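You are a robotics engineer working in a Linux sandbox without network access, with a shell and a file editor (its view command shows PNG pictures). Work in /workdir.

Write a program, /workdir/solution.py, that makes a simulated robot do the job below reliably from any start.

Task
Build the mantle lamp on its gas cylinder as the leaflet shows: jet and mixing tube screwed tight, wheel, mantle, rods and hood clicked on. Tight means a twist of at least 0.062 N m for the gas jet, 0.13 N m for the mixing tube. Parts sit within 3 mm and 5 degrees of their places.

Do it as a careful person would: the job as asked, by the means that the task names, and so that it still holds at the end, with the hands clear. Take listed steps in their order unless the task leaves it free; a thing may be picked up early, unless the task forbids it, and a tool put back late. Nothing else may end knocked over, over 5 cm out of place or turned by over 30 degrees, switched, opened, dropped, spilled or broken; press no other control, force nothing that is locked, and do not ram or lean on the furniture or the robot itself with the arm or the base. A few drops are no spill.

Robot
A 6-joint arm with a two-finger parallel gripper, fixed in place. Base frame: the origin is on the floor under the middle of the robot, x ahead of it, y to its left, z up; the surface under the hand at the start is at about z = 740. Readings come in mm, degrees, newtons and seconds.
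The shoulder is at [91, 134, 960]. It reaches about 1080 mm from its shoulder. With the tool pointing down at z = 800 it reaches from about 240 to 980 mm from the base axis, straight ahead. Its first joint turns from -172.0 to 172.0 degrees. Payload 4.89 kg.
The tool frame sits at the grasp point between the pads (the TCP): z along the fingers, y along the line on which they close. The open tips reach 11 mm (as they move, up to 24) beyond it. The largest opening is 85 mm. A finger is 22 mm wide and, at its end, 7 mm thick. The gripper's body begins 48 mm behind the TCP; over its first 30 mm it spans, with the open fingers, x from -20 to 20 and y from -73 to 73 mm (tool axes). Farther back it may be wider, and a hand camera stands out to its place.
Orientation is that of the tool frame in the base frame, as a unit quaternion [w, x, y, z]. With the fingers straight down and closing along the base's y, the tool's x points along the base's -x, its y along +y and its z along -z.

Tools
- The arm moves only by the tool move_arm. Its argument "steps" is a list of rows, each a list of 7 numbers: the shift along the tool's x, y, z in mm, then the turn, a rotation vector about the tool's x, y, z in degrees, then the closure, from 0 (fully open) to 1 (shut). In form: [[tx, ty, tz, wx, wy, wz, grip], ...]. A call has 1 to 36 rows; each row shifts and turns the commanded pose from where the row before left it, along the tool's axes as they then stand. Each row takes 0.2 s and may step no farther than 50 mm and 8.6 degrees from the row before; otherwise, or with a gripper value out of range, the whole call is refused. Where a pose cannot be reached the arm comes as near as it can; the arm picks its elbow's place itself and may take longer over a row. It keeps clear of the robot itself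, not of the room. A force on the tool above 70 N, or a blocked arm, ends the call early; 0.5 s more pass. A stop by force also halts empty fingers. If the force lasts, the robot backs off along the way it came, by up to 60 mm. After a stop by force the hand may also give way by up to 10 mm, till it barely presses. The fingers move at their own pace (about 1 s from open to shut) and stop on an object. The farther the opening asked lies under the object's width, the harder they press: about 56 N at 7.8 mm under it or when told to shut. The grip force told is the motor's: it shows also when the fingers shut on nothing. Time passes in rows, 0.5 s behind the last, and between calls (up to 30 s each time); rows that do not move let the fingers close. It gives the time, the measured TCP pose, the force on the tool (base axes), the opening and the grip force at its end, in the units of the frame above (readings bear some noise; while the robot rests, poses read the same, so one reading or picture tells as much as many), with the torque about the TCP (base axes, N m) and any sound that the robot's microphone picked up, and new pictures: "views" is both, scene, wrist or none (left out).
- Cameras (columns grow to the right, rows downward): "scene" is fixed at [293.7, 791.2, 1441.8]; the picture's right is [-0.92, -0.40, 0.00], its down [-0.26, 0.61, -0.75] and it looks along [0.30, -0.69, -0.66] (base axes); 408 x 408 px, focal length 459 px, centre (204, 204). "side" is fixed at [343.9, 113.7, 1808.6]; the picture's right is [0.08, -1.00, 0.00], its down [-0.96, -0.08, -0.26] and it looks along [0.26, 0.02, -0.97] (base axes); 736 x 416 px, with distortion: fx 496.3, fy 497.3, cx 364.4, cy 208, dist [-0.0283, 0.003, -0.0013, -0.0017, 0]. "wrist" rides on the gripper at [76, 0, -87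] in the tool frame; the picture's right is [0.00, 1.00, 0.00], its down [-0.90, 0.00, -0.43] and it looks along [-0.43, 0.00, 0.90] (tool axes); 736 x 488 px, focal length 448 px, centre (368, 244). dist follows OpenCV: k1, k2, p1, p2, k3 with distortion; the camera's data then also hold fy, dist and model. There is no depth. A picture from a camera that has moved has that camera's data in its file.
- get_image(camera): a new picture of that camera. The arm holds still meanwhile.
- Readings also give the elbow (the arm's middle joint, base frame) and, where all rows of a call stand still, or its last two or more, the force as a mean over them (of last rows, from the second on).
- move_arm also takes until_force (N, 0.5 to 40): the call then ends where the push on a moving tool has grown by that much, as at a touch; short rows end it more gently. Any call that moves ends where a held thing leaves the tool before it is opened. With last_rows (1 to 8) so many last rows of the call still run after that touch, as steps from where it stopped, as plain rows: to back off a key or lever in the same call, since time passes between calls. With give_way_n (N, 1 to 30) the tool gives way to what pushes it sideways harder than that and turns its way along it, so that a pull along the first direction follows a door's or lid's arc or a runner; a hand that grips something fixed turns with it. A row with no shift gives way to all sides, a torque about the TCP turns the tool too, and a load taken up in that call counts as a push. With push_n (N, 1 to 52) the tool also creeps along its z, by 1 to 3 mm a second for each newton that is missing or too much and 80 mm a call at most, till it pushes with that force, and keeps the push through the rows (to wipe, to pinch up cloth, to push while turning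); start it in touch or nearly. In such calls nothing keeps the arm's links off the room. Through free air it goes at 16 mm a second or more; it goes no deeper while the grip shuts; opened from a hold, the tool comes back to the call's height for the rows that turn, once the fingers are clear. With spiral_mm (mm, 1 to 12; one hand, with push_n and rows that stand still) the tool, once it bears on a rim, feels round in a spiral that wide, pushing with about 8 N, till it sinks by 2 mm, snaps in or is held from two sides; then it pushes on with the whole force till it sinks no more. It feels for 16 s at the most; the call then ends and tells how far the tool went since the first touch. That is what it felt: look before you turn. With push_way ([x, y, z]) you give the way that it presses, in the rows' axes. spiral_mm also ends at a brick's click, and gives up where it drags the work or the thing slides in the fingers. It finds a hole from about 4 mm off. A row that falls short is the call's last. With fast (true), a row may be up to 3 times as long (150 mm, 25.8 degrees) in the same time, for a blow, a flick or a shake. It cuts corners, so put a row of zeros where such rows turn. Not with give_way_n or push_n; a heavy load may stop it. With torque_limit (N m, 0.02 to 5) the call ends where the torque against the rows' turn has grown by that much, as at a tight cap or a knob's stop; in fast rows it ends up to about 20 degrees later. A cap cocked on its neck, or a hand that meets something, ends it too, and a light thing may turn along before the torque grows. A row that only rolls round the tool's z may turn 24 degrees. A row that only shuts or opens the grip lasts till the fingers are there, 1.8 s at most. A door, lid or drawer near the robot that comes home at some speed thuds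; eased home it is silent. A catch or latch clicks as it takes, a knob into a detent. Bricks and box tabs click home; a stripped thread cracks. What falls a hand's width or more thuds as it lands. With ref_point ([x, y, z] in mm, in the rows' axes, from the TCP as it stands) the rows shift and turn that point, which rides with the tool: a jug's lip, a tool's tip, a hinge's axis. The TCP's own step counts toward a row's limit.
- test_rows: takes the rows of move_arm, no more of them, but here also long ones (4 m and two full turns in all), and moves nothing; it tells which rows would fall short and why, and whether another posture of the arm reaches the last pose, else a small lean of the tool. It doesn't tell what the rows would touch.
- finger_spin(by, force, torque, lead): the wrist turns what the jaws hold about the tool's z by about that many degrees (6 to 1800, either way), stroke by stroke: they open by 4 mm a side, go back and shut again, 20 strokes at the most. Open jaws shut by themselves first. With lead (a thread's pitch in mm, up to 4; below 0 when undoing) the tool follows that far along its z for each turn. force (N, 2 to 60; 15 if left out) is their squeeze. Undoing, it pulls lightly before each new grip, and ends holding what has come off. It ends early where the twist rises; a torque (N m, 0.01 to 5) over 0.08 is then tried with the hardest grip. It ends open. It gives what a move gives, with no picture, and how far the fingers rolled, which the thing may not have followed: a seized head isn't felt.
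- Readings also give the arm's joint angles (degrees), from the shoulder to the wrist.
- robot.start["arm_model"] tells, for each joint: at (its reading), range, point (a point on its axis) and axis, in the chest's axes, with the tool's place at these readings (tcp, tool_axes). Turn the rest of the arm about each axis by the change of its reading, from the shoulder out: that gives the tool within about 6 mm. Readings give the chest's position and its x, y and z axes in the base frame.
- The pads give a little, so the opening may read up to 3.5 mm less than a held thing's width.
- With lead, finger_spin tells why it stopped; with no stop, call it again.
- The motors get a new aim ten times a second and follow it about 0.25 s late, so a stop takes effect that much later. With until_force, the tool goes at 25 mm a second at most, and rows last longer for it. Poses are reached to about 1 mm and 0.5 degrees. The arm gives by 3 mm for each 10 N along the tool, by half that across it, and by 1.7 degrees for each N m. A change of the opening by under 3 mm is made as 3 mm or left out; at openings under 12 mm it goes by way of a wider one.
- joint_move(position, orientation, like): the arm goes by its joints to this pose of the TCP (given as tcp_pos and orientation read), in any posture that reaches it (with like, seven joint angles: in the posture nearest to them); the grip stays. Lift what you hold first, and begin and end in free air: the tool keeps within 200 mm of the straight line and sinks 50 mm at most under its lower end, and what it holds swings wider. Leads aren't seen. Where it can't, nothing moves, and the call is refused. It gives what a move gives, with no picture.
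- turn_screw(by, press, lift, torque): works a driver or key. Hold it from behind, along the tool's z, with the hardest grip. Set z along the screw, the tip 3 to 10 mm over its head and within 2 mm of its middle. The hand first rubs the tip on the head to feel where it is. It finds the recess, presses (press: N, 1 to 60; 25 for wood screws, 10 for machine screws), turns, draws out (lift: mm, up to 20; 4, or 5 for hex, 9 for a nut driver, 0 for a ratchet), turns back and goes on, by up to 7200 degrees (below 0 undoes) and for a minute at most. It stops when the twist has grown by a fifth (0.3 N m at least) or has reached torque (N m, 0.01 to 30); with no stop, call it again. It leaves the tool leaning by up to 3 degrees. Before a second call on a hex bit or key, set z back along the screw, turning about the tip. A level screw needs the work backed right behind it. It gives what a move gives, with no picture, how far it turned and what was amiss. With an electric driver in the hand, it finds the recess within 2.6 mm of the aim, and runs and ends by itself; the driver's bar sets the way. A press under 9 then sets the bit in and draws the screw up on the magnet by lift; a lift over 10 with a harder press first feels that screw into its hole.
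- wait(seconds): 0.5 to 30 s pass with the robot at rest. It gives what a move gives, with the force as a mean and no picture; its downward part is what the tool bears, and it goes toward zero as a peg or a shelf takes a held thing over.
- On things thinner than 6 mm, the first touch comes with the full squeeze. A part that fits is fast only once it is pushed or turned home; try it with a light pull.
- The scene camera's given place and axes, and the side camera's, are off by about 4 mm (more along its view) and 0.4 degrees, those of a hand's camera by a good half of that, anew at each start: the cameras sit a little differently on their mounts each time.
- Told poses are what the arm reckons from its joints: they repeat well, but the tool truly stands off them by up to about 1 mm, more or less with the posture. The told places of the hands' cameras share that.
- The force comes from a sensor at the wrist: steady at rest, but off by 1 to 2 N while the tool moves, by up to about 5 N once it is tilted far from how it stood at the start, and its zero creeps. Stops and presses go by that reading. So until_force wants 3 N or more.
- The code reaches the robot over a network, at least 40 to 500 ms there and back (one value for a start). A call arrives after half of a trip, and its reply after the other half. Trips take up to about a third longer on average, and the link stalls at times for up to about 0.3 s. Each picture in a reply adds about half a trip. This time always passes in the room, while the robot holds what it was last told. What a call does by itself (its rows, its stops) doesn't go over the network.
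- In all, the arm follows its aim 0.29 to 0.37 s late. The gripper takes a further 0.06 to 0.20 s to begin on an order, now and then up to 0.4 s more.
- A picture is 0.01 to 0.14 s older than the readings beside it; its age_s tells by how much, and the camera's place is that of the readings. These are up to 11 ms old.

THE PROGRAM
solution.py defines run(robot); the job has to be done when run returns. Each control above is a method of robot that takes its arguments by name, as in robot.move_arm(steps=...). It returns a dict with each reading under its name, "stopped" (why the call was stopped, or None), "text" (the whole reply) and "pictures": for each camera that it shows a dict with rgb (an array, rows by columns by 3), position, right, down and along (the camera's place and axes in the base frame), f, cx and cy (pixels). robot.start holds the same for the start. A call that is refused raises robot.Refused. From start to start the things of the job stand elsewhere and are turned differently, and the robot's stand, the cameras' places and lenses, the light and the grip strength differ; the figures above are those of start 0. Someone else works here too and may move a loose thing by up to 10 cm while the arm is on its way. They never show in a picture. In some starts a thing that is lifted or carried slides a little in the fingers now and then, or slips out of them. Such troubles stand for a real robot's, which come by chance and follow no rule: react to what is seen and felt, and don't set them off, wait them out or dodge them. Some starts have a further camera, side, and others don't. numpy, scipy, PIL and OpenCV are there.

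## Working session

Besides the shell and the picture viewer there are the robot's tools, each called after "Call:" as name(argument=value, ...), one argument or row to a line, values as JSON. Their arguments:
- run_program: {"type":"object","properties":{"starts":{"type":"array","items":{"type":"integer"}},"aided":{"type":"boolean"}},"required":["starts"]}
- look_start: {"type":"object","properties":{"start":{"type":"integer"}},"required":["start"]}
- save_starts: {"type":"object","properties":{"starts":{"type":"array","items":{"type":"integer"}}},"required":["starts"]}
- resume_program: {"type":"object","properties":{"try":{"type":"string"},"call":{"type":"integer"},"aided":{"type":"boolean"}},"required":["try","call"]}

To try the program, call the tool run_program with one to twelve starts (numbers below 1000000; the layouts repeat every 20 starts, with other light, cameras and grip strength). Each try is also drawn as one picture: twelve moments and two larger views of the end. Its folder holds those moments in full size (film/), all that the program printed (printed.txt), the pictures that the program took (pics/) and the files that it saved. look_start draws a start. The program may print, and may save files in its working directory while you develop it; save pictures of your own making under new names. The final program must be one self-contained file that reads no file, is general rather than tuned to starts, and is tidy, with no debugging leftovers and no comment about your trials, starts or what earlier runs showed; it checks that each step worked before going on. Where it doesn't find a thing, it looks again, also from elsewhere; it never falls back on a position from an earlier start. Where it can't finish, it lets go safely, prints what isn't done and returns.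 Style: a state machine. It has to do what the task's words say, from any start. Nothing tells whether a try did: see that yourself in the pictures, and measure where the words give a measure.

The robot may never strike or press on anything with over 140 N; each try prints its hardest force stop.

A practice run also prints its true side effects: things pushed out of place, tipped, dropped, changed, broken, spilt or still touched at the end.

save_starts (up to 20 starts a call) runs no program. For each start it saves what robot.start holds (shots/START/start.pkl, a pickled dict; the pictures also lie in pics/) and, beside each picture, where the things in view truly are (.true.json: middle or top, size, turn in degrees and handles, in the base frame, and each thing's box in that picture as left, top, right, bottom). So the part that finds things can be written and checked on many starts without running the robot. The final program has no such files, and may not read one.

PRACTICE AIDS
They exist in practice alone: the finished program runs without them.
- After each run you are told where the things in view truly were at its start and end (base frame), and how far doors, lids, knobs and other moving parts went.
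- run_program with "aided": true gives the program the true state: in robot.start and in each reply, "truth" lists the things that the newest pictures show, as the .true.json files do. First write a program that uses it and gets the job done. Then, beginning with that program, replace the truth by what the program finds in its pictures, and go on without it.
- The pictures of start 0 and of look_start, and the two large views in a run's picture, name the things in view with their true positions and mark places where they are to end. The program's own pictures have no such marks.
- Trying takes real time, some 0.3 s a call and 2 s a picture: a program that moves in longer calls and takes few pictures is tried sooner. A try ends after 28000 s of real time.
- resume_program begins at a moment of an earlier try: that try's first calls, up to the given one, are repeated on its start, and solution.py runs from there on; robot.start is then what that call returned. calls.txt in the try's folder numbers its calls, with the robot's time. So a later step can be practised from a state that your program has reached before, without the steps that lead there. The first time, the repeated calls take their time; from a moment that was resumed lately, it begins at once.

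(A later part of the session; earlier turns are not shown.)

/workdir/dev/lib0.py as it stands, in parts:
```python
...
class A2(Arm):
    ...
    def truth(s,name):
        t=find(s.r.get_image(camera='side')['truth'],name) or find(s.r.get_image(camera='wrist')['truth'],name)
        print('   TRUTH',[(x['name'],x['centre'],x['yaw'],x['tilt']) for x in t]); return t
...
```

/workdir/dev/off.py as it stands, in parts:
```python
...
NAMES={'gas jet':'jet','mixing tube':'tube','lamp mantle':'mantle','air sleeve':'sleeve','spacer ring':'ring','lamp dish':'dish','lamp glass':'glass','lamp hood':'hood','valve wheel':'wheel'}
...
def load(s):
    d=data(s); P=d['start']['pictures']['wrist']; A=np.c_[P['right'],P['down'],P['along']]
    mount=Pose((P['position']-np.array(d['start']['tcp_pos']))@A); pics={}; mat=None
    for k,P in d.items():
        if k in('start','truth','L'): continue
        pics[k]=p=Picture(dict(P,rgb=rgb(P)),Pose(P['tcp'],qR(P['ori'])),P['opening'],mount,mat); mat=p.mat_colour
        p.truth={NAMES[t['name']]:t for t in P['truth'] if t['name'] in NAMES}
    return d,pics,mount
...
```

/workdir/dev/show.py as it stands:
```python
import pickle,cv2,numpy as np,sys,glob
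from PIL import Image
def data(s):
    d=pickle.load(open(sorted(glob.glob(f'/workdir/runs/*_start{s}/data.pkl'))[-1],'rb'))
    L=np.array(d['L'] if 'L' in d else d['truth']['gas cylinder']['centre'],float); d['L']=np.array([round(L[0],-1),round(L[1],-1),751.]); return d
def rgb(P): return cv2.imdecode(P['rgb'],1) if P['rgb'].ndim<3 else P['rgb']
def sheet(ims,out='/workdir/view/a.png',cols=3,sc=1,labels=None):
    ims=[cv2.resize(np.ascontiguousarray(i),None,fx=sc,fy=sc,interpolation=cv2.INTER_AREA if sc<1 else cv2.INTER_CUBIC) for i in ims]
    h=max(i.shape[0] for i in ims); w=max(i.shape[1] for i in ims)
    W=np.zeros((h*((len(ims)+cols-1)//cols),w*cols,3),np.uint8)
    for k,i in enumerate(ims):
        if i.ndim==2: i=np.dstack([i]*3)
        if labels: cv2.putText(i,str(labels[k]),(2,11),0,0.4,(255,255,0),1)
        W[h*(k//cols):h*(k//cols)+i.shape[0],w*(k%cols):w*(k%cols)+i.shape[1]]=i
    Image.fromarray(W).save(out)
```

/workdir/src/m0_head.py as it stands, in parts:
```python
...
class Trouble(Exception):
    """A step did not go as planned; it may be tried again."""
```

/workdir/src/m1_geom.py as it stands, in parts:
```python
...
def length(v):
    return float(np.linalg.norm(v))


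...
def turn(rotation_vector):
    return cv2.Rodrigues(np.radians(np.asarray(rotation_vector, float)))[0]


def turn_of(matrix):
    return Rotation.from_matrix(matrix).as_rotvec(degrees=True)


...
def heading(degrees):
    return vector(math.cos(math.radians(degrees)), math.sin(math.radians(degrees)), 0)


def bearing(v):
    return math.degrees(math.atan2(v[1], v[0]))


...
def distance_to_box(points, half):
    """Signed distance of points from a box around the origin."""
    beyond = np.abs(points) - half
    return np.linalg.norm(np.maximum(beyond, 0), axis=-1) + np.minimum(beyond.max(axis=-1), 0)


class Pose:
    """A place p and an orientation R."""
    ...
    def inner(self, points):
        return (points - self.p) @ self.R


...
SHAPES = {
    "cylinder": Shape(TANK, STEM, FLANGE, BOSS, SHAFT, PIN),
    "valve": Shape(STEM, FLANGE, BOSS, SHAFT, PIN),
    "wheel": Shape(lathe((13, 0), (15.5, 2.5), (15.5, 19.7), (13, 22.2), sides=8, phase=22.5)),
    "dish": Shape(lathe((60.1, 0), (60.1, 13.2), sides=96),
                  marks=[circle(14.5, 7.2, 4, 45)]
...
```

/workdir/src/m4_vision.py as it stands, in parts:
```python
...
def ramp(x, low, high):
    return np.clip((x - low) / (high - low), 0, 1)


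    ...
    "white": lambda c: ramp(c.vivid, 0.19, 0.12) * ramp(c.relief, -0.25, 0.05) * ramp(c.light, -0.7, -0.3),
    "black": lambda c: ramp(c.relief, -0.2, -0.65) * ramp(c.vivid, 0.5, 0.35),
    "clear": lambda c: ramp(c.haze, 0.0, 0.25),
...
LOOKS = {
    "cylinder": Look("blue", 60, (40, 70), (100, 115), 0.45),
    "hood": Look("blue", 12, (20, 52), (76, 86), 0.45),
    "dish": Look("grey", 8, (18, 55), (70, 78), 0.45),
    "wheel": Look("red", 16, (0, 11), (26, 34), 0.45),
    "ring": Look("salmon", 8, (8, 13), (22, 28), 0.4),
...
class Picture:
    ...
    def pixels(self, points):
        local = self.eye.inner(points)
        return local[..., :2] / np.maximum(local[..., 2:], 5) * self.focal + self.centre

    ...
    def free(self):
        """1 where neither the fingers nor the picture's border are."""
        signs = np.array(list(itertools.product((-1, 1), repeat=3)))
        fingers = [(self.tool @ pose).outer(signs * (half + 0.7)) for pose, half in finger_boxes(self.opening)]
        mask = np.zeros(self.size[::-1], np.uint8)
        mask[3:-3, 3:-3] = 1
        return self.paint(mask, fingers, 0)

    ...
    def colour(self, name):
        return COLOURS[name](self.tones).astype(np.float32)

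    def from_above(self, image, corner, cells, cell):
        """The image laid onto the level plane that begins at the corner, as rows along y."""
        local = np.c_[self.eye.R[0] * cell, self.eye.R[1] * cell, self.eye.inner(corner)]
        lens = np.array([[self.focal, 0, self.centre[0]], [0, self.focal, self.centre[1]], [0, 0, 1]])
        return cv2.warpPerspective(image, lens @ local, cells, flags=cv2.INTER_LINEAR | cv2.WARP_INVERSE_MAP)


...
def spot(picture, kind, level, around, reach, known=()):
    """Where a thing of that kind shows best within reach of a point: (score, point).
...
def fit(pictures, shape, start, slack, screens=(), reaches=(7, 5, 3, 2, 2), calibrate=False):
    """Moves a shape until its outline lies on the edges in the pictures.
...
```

View /workdir/view/a.png

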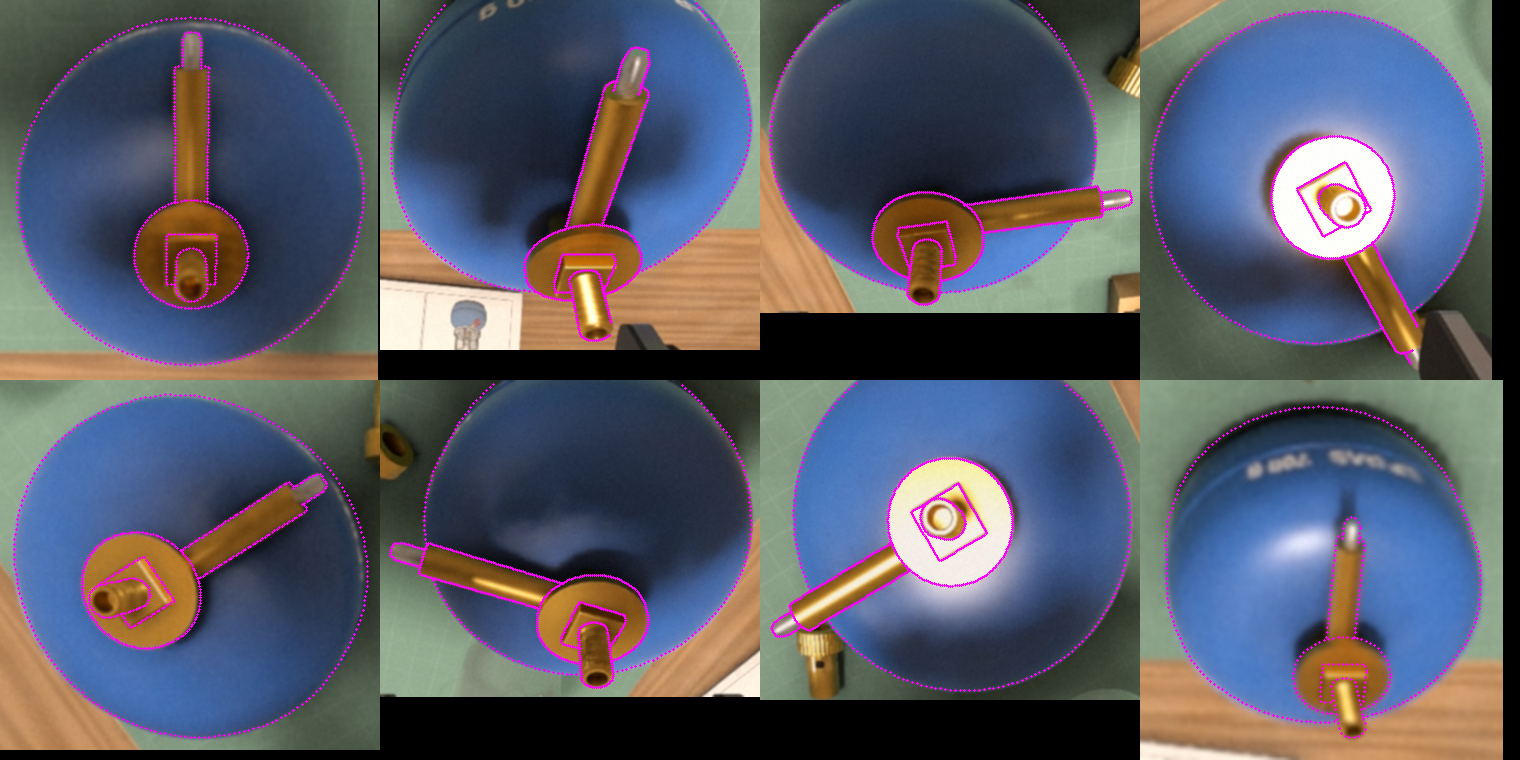

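```bash
cd /workdir/src
cat > m5_locate.py <<'EOF'
# ---------------------------------------------------------------------------------------------
# Seeing: from pictures to poses
# ---------------------------------------------------------------------------------------------

LEVEL = (1e-3, 1e-3)  # slack of a thing that cannot lean


def patches(pictures, colour, level, around, reach, keep=None, cell=2.0):
    """The patches of a colour on a level plane, the largest first, each as points on its rim."""
    corner, cells = np.r_[around[:2] - reach, level], (int(2 * reach / cell),) * 2
    seen = sum(p.from_above(p.free.astype(np.float32), corner, cells, cell) for p in pictures)
    shown = sum(p.from_above(p.colour(colour) * p.free, corner, cells, cell) for p in pictures)
    mask = shown > 0.6 * np.maximum(seen, 0.5)
    if keep:
        rows, columns = np.nonzero(mask)
        mask[rows, columns] = keep(corner + cell * np.c_[columns, rows, 0 * rows])
    mask = cv2.morphologyEx(mask.astype(np.uint8), cv2.MORPH_OPEN, np.ones((4, 4), np.uint8))
    rims = sorted(cv2.findContours(mask, cv2.RETR_EXTERNAL, cv2.CHAIN_APPROX_SIMPLE)[0], key=cv2.contourArea)
    return [(corner[:2] + cell * rim[:, 0]).astype(np.float32) for rim in reversed(rims)]


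def oblong(rim, level, facing):
    """The pose of the box around a rim, y along its long side and x roughly as facing; and its size."""
    middle, size, yaw = cv2.minAreaRect(rim)
    across = heading(yaw + (90 if size[0] > size[1] else 0))
    return Pose((*middle, level), turn(bearing(across * np.sign(across @ facing)) * Z)), np.sort(size)


def locate_board(pictures, lamp):
    rims = [rim for rim in patches(pictures, "green", lamp.p[2], lamp.p, 560) if cv2.contourArea(rim) > 3000]
    if not rims:
        raise Trouble("the mat was not found")
    pose, size = oblong(np.concatenate(rims), lamp.p[2], lamp.R[:, 0])
    found = fit(pictures, BOARD, pose, (20, 20, 1e-3, *LEVEL, 3), reaches=(12, 7, 4, 2))
    if np.abs(size - 2 * BOARD.half[:2]).max() > 40 or found.score < 0.25:
        raise Trouble("the board was not seen as a whole")
    return found.pose


def locate_rack(pictures, board):
    shape = SHAPES["rack"]

    def on_board(points):
        return distance_to_box(board.inner(points)[:, :2], BOARD.half[:2]) < -15

    for rim in patches(pictures, "wood", board.p[2] + shape.height, board.p, 420, on_board):
        pose, size = oblong(rim, board.p[2], board.R[:, 0])
        if np.abs(size - 2 * shape.half[:2]).max() < 25:
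            return fit(pictures, shape, pose, (10, 10, 1e-3, *LEVEL, 5), reaches=(10, 6, 4, 2)).pose
    raise Trouble("the rack of the rods was not found")


def locate_leaflet(pictures, board):
    """The leaflet leans away from the board, so the near side of its white patch is its foot."""
    def off_board(points):
        return board.inner(points)[:, 0] > BOARD.half[0]

    table = board.p[2] - BOARD.height
    rims = patches(pictures, "paper", table, board.p, 620, off_board)
    if not rims or cv2.contourArea(rims[0]) < 8000:
        return None
    hull = cv2.approxPolyDP(cv2.convexHull(rims[0]), 5, True)[:, 0]
    hull = board.inner(np.c_[hull, np.full(len(hull), table)])
    sides = [(a, b) for a, b in zip(hull, np.roll(hull, -1, axis=0)) if a[1] - b[1] > 2 * abs(a[0] - b[0])]
    if not sides:
        return None
    a, b = max(sides, key=lambda side: side[0][1] - side[1][1])
    return board @ Pose((a + b) / 2, turn((bearing(a - b) - 90) * Z))


def spot_best(pictures, name, level, around, reach, things):
    """Where a thing shows best in any of the pictures, or None."""
    known = [(other, pose) for other, pose in things.items() if other != name and other != "glass"]
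    score, point = max((spot(p, name, level, around, reach, known) for p in pictures), key=lambda found: found[0])
    return point if score >= LOOKS[name].least else None


EOF
python - <<'EOF'
s=open('m4_vision.py').read()
s=s.replace('''    "black": lambda''','''    "paper": lambda c: ramp(c.vivid, 0.19, 0.12) * ramp(c.light, 0.0, 0.2),
    "black": lambda''')
open('m4_vision.py','w').write(s)
EOF
cd ../dev; cat >> off.py <<'EOF'
def loadc(s):
    d,pics,mount=load(s); c=pickle.load(open('/workdir/dev/calib.pkl','rb'))[s]; mount.p,mount.R=c[:2]
    return d,pics,Pose(*c[2:])
EOF
cat > v2.py <<'EOF'
from off import *
order=['hood','dish','block','wheel','ring','tube','jet','mantle','sleeve','glass']
st={n:[] for n in order}; out={}
for s in range(20):
    d,pics,lamp=loadc(s); sv=[p for k,p in pics.items() if k.startswith('survey')]; t=time.time()
    board=locate_board(sv,lamp); rack=locate_rack(sv,board); leaf=locate_leaflet(sv,board)
    things={'cylinder':lamp,'rack':rack}
    if leaf: things['leaflet']=leaf
    msg=''
    for n in order:
        known=[(o,p) for o,p in things.items() if o!='glass']
        rs=[spot(p,n,lamp.p[2],board.p,(240,470),known) for p in sv]
        k=int(np.argmax([r[0] for r in rs])); sc,p=rs[k]
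        tr=np.array(sv[k].truth[n]['centre']) if n in sv[k].truth else (d['L']+(-135,-150,0) if n=='block' else np.array([v for kk,v in d['truth'].items() if NAMES.get(kk)==n][0]['centre']))
        e=length((p-tr)[:2]); false=max([r[0] for r in rs if length((r[1]-tr)[:2])>25]+[0]); st[n].append((sc,e,false))
        if e>12: msg+=f' BAD {n} {sc:.2f} {(p-d["L"])[:2]} vs {(tr-d["L"])[:2]}'
        things[n]=Pose(np.r_[p[:2],751])
    out[s]={n:(p.p,p.R) for n,p in dict(things,board=board).items()}
    f=lambda P:str((P.p-lamp.p)[:2].round(1))+'%.1f'%turn_of(P.R)[2] if P else None
    print(s,f(board),f(rack),f(leaf),round(time.time()-t,1),msg)
for n in order:
    a=np.array(st[n]); print(n,'score min/med',a[:,0].min().round(2),np.median(a[:,0]).round(2),'err max',a[:,1].max().round(),'false',np.sort(a[:,2])[-4:])
pickle.dump(out,open('survey.pkl','wb'))
EOF
python v2.py
```

```text
0 [-53.   -2.8]-0.0 [-125.2  242. ]-0.0 [205.  -85.8]2.2 3.5  BAD block 1.00 [-139.88 -132.82] vs [-135. -150.] BAD jet 1.00 [-148.13  -43.57] vs [-70. 135.] BAD glass 0.26 [-171.38  314.43] vs [  22. -147.]
1 [-52.6   2.8]-0.0 [-124.8  242.3]0.0 [185.4 -94.2]0.6 3.3  BAD block 1.00 [-140.41 -134.63] vs [-135. -150.] BAD glass 0.25 [-10.66 307.62] vs [ -21. -145.]
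2 [-51.9  -2.4]0.0 [-124.1  241.9]-0.1 [ 184.1 -124.4]-10.6 3.4  BAD block 0.95 [-139.29 -133.59] vs [-135. -150.] BAD jet 1.00 [-126.29  -81.84] vs [-221.  195.]
3 [-51.7   2.5]-0.1 [-123.6  241.6]-0.3 [ 227.3 -136.5]-10.7 3.5  BAD block 1.00 [-139.44 -135.  ] vs [-135. -150.]
4 [-53.4  -2. ]-0.2 [-124.7  242.6]-0.1 [ 203.6 -172. ]-10.8 3.5  BAD block 1.00 [-138.77 -135.17] vs [-135. -150.] BAD jet 1.00 [-100.77  -18.42] vs [-125. -239.] BAD glass 0.25 [-169.02  313.33] vs [ -56. -164.]
5 [-52.7  -1.9]0.0 [-124.9  242.4]0.0 [ 214.3 -118.9]-8.5 3.4  BAD block 0.99 [-138.82 -132.87] vs [-135. -150.] BAD jet 1.00 [-92.07 -69.87] vs [-234.  149.] BAD glass 0.24 [-169.07  314.38] vs [ -81. -155.]
6 [-52.1   2.5]-0.1 [-124.5  242.2]-0.1 [ 178.9 -195.5]-10.2 3.4  BAD block 0.99 [-139.42 -134.66] vs [-135. -150.] BAD tube 0.96 [-112.67  -10.41] vs [-120.  -20.] BAD jet 1.00 [-125.17  -31.66] vs [-233.   82.]
7 [-53.2  -1.9]-0.1 [-125.2  242.8]-0.0 [196.8 -99.9]-4.0 3.4  BAD block 0.99 [-139.3  -133.74] vs [-135. -150.] BAD jet 1.00 [-148.8    51.76] vs [-195.  -89.] BAD glass 0.26 [-169.55  314.76] vs [   5. -165.]
8 [-52.3  -2.9]-0.1 [-124.2  241.6]-0.1 [ 171.7 -199.9]4.9 3.3  BAD block 0.99 [-139.93 -135.83] vs [-135. -150.] BAD jet 1.00 [-89.43  64.67] vs [-155. -189.] BAD glass 0.23 [ 13.57 310.17] vs [  -7. -153.]
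9 [-52.6  -2.6]-0.0 [-124.5  242.4]0.0 [ 227.4 -149.6]20.1 3.4  BAD block 1.00 [-140.26 -133.62] vs [-135. -150.] BAD jet 0.97 [-157.26  -76.87] vs [-236. -211.] BAD glass 0.25 [-170.51  313.63] vs [  17. -187.]
10 [-54.9  -2.4]-0.4 [-125.   242.1]-0.1 [ 155.1 -175.4]-4.3 3.4  BAD block 0.99 [-140.33 -135.14] vs [-135. -150.] BAD jet 1.00 [-124.83  -78.39] vs [-231. -137.] BAD glass 0.26 [-170.58  313.36] vs [ -61. -181.]
11 [-52.2  -2.6]-0.0 [-124.7  241.9]-0.0 [ 160.8 -190.6]4.2 3.4  BAD block 1.00 [-139.56 -134.69] vs [-135. -150.] BAD jet 1.00 [-146.56  -17.94] vs [-193. -192.] BAD glass 0.20 [-193.56  313.81] vs [ -63. -160.]
12 [-53.3  -2.7]-0.2 [-123.9  241.8]-0.6 [ 218.7 -231.7]4.0 3.4  BAD block 1.00 [-139.71 -135.29] vs [-135. -150.] BAD jet 1.00 [-119.21  -54.79] vs [-161.  -50.] BAD glass 0.26 [-168.71  313.21] vs [ -51. -167.]
13 [-53.1  -2.7]-0.1 [-124.7  241.9]-0.1 [164.9 -90.7]4.9 3.4  BAD block 0.98 [-140.42 -136.3 ] vs [-135. -150.] BAD jet 1.00 [-126.17 -102.05] vs [ -69. -144.]
14 [-52.7  -2.7]-0.0 [-124.7  242. ]-0.1 [ 192.3 -138.7]5.9 3.4  BAD block 1.00 [-140.18 -134.47] vs [-135. -150.] BAD tube 0.91 [-102.18  -15.22] vs [-115.  -14.] BAD jet 1.00 [-125.93  -13.97] vs [-219. -305.] BAD glass 0.26 [-170.43  312.78] vs [   5. -165.]
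15 [-52.   -3.3]-0.0 [-124.5  241.5]-0.1 [ 191.  -175.3]-0.8 3.3  BAD block 0.96 [-139.77 -137.5 ] vs [-135. -150.] BAD jet 1.00 [-119.27  -80.75] vs [-235.  -42.] BAD glass 0.25 [-11.27 308.5 ] vs [-154. -193.]
16 [-51.9  -2.5]-0.1 [-123.8  242.3]-0.2 [ 211.1 -153.5]11.6 3.4  BAD block 0.99 [-139.73 -135.09] vs [-135. -150.] BAD jet 1.00 [-134.23  -70.84] vs [-180.   37.]
17 [-52.1  -2.6]-0.1 [-124.3  242. ]-0.1 [ 198.9 -177.6]9.1 3.4  BAD block 1.00 [-139.57 -134.96] vs [-135. -150.] BAD jet 1.00 [-102.82  -88.21] vs [-191. -196.]
18 [-53.6  -2.3]-0.3 [-124.5  242. ]-0.1 [ 187.4 -133.3]1.0 3.4  BAD block 0.93 [-139.98 -133.5 ] vs [-135. -150.] BAD tube 0.94 [-124.48 -104.25] vs [-137. -104.] BAD glass 0.26 [-171.48  313.75] vs [ -23. -166.]
19 [-52.5  -2.3]0.1 [-125.   242.3]0.0 [ 220.5 -129.3]16.7 3.4  BAD block 1.00 [-139.39 -133.74] vs [-135. -150.] BAD glass 0.23 [-169.64  313.51] vs [   5. -165.]
hood score min/med 0.97 1.0 err max 8.0 false [0.41 0.43 0.52 0.67]
dish score min/med 0.88 0.99 err max 9.0 false [0.29 0.33 0.48 0.5 ]
block score min/med 0.93 1.0 err max 18.0 false [0.76 0.76 0.76 0.76]
wheel score min/med 0.96 0.97 err max 3.0 false [0.   0.01 0.01 0.01]
ring score min/med 0.99 0.99 err max 2.0 false [0.03 0.03 0.03 0.08]
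tube score min/med 0.91 0.96 err max 13.0 false [0.36 0.39 0.41 0.44]
jet score min/med 0.94 1.0 err max 306.0 false [1. 1. 1. 1.]
mantle score min/med 0.98 0.99 err max 10.0 false [0.76 0.78 0.81 0.91]
sleeve score min/med 0.71 0.84 err max 5.0 false [0.54 0.54 0.54 0.55]
glass score min/med 0.2 0.25 err max 535.0 false [0.26 0.26 0.26 0.26]
```

```bash
cd /workdir/dev; cat > v3.py <<'EOF'
from off import *
ims=[]
for s,k in ((0,'survey0'),(15,'survey0'),(10,'survey5')):
    d,pics,lamp=loadc(s); p=pics[k]; c=p.tones
    def th(x,w): return x-cv2.morphologyEx(x,cv2.MORPH_OPEN,cv2.getStructuringElement(cv2.MORPH_ELLIPSE,(w,w)))
    L=cv2.GaussianBlur(c.light,(0,0),0.8); V=cv2.GaussianBlur(c.vivid,(0,0),0.5)
    ims+=[p.rgb.astype(np.uint8),(ramp(th(0.3*L-V,9),0.01,0.08)*255).astype(np.uint8),(ramp(c.vivid,0.3,0)*255).astype(np.uint8)]
sheet(ims,sc=0.7)
EOF
python v3.py
```

```text
(no output)
```

View /workdir/view/a.png

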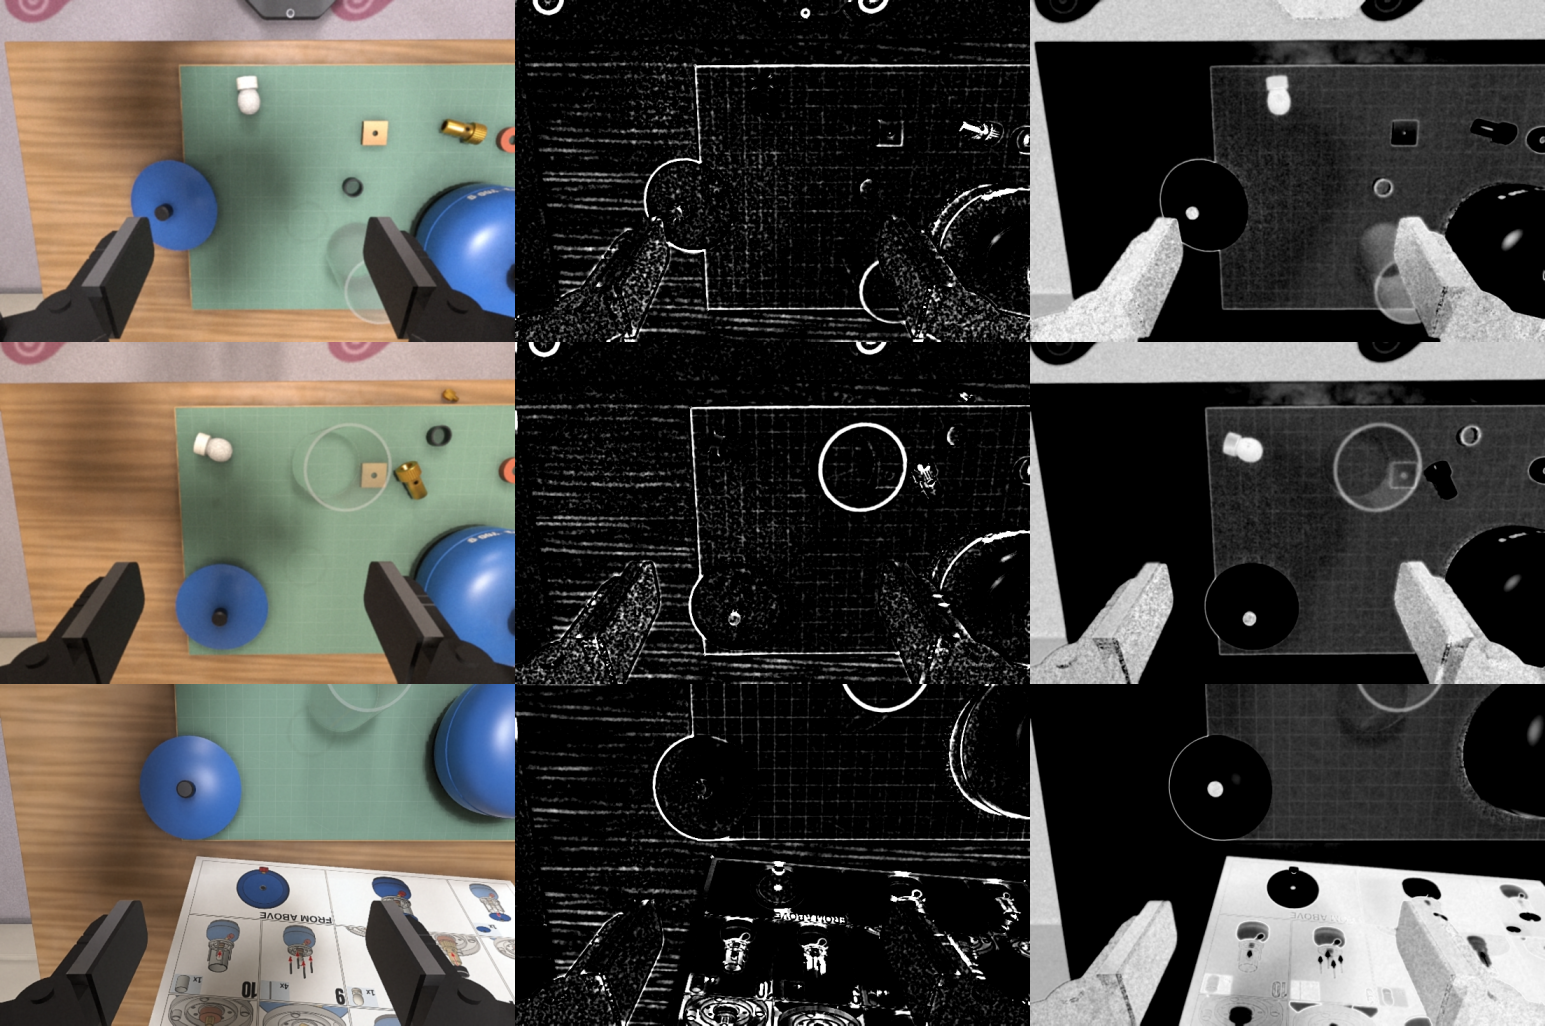

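```bash
cd /workdir/dev; cat > v4.py <<'EOF'
from off import *
ims=[];lab=[]
for n,ss,h in (('jet',(0,4,7,5,9,15,6,10),32),('sleeve',(2,18,0,9),42)):
  for s in ss:
    d,pics,lamp=loadc(s)
    for k in range(3):
        p=pics[n+str(k)]; u=p.pixels(np.array(p.truth[n]['centre'])).astype(int)
        c=lambda im:cv2.resize(im[u[1]-h:u[1]+h,u[0]-h:u[0]+h],(168,168),interpolation=cv2.INTER_CUBIC)
        ims.append(c(np.clip(p.rgb*1.2,0,255).astype(np.uint8))); lab.append(s)
        if k==0: ims.append(c((p.colour(LOOKS[n].colour)*255).astype(np.uint8))); lab.append('')
sheet(ims,cols=8,labels=lab)
EOF
python v4.py
```

```text
Traceback (most recent call last):
  File "/workdir/dev/v4.py", line 7, in <module>
    p=pics[n+str(k)]; u=p.pixels(np.array(p.truth[n]['centre'])).astype(int)
      ~~~~^^^^^^^^^^
KeyError: 'jet2'
```

View /workdir/view/a.png

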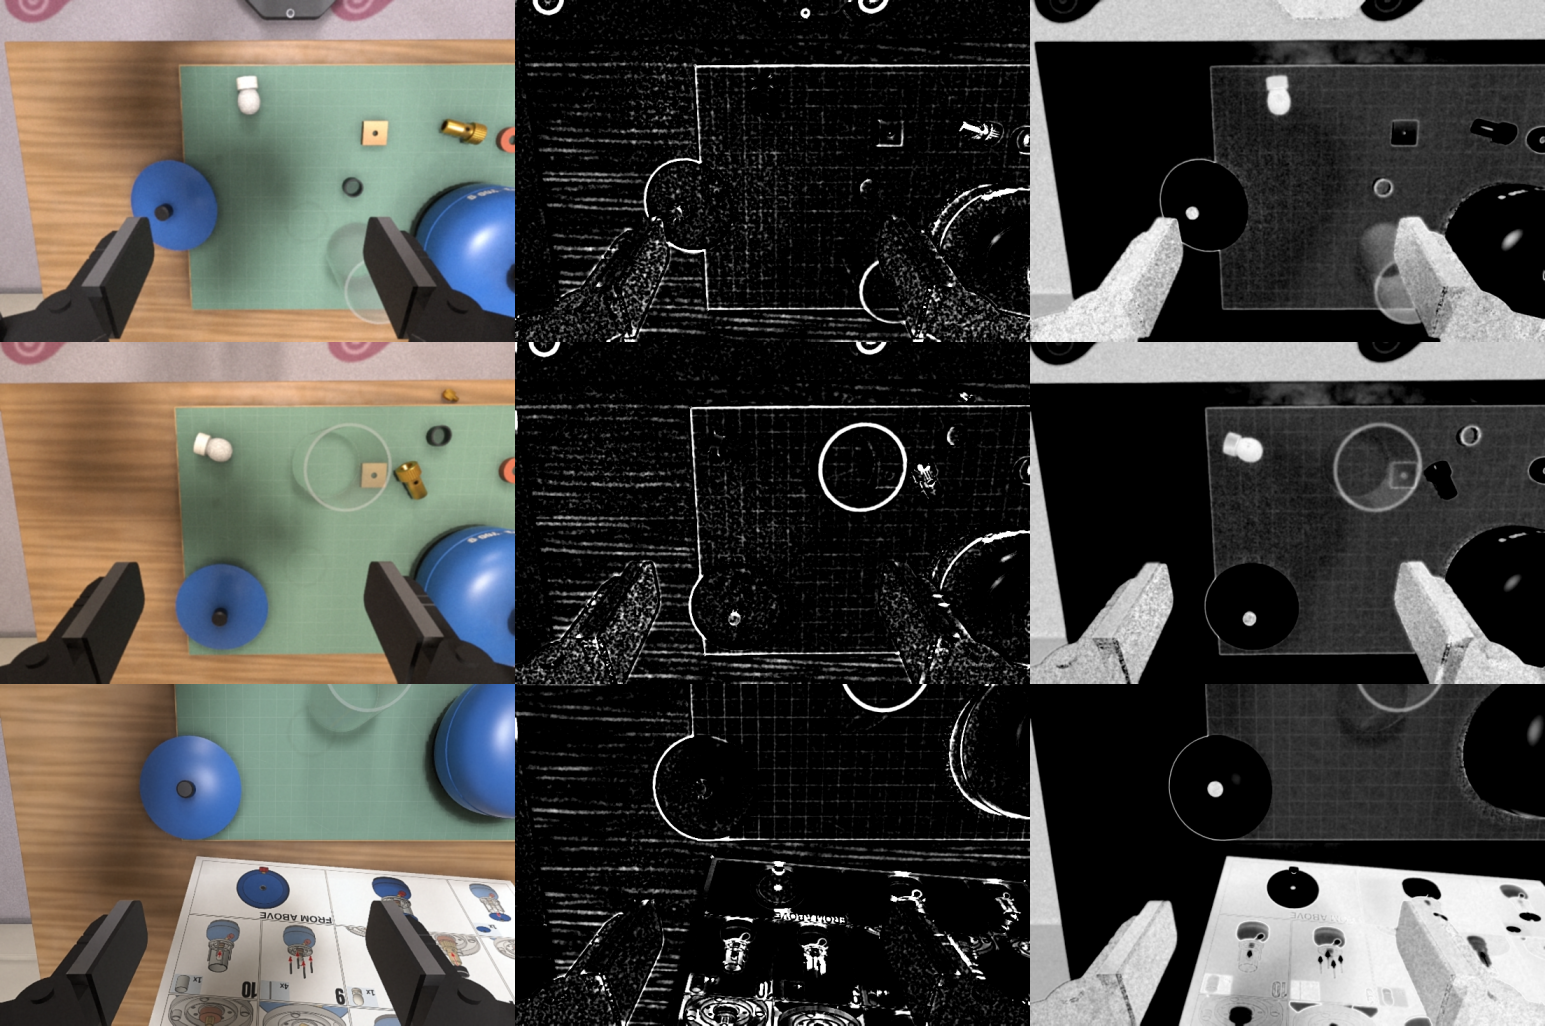

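```bash
cd /workdir/dev; sed -i "s/p=pics\[n+str(k)\];/p=pics.get(n+str(k),pics[n+'0']);/; s/view\/a.png/view\/b.png/" v4.py; sed -i "s/sheet(ims,cols=8,labels=lab)/sheet(ims,'..\/view\/b.png',cols=8,labels=lab)/" v4.py; python v4.py && echo drawn
```

```text
drawn
```

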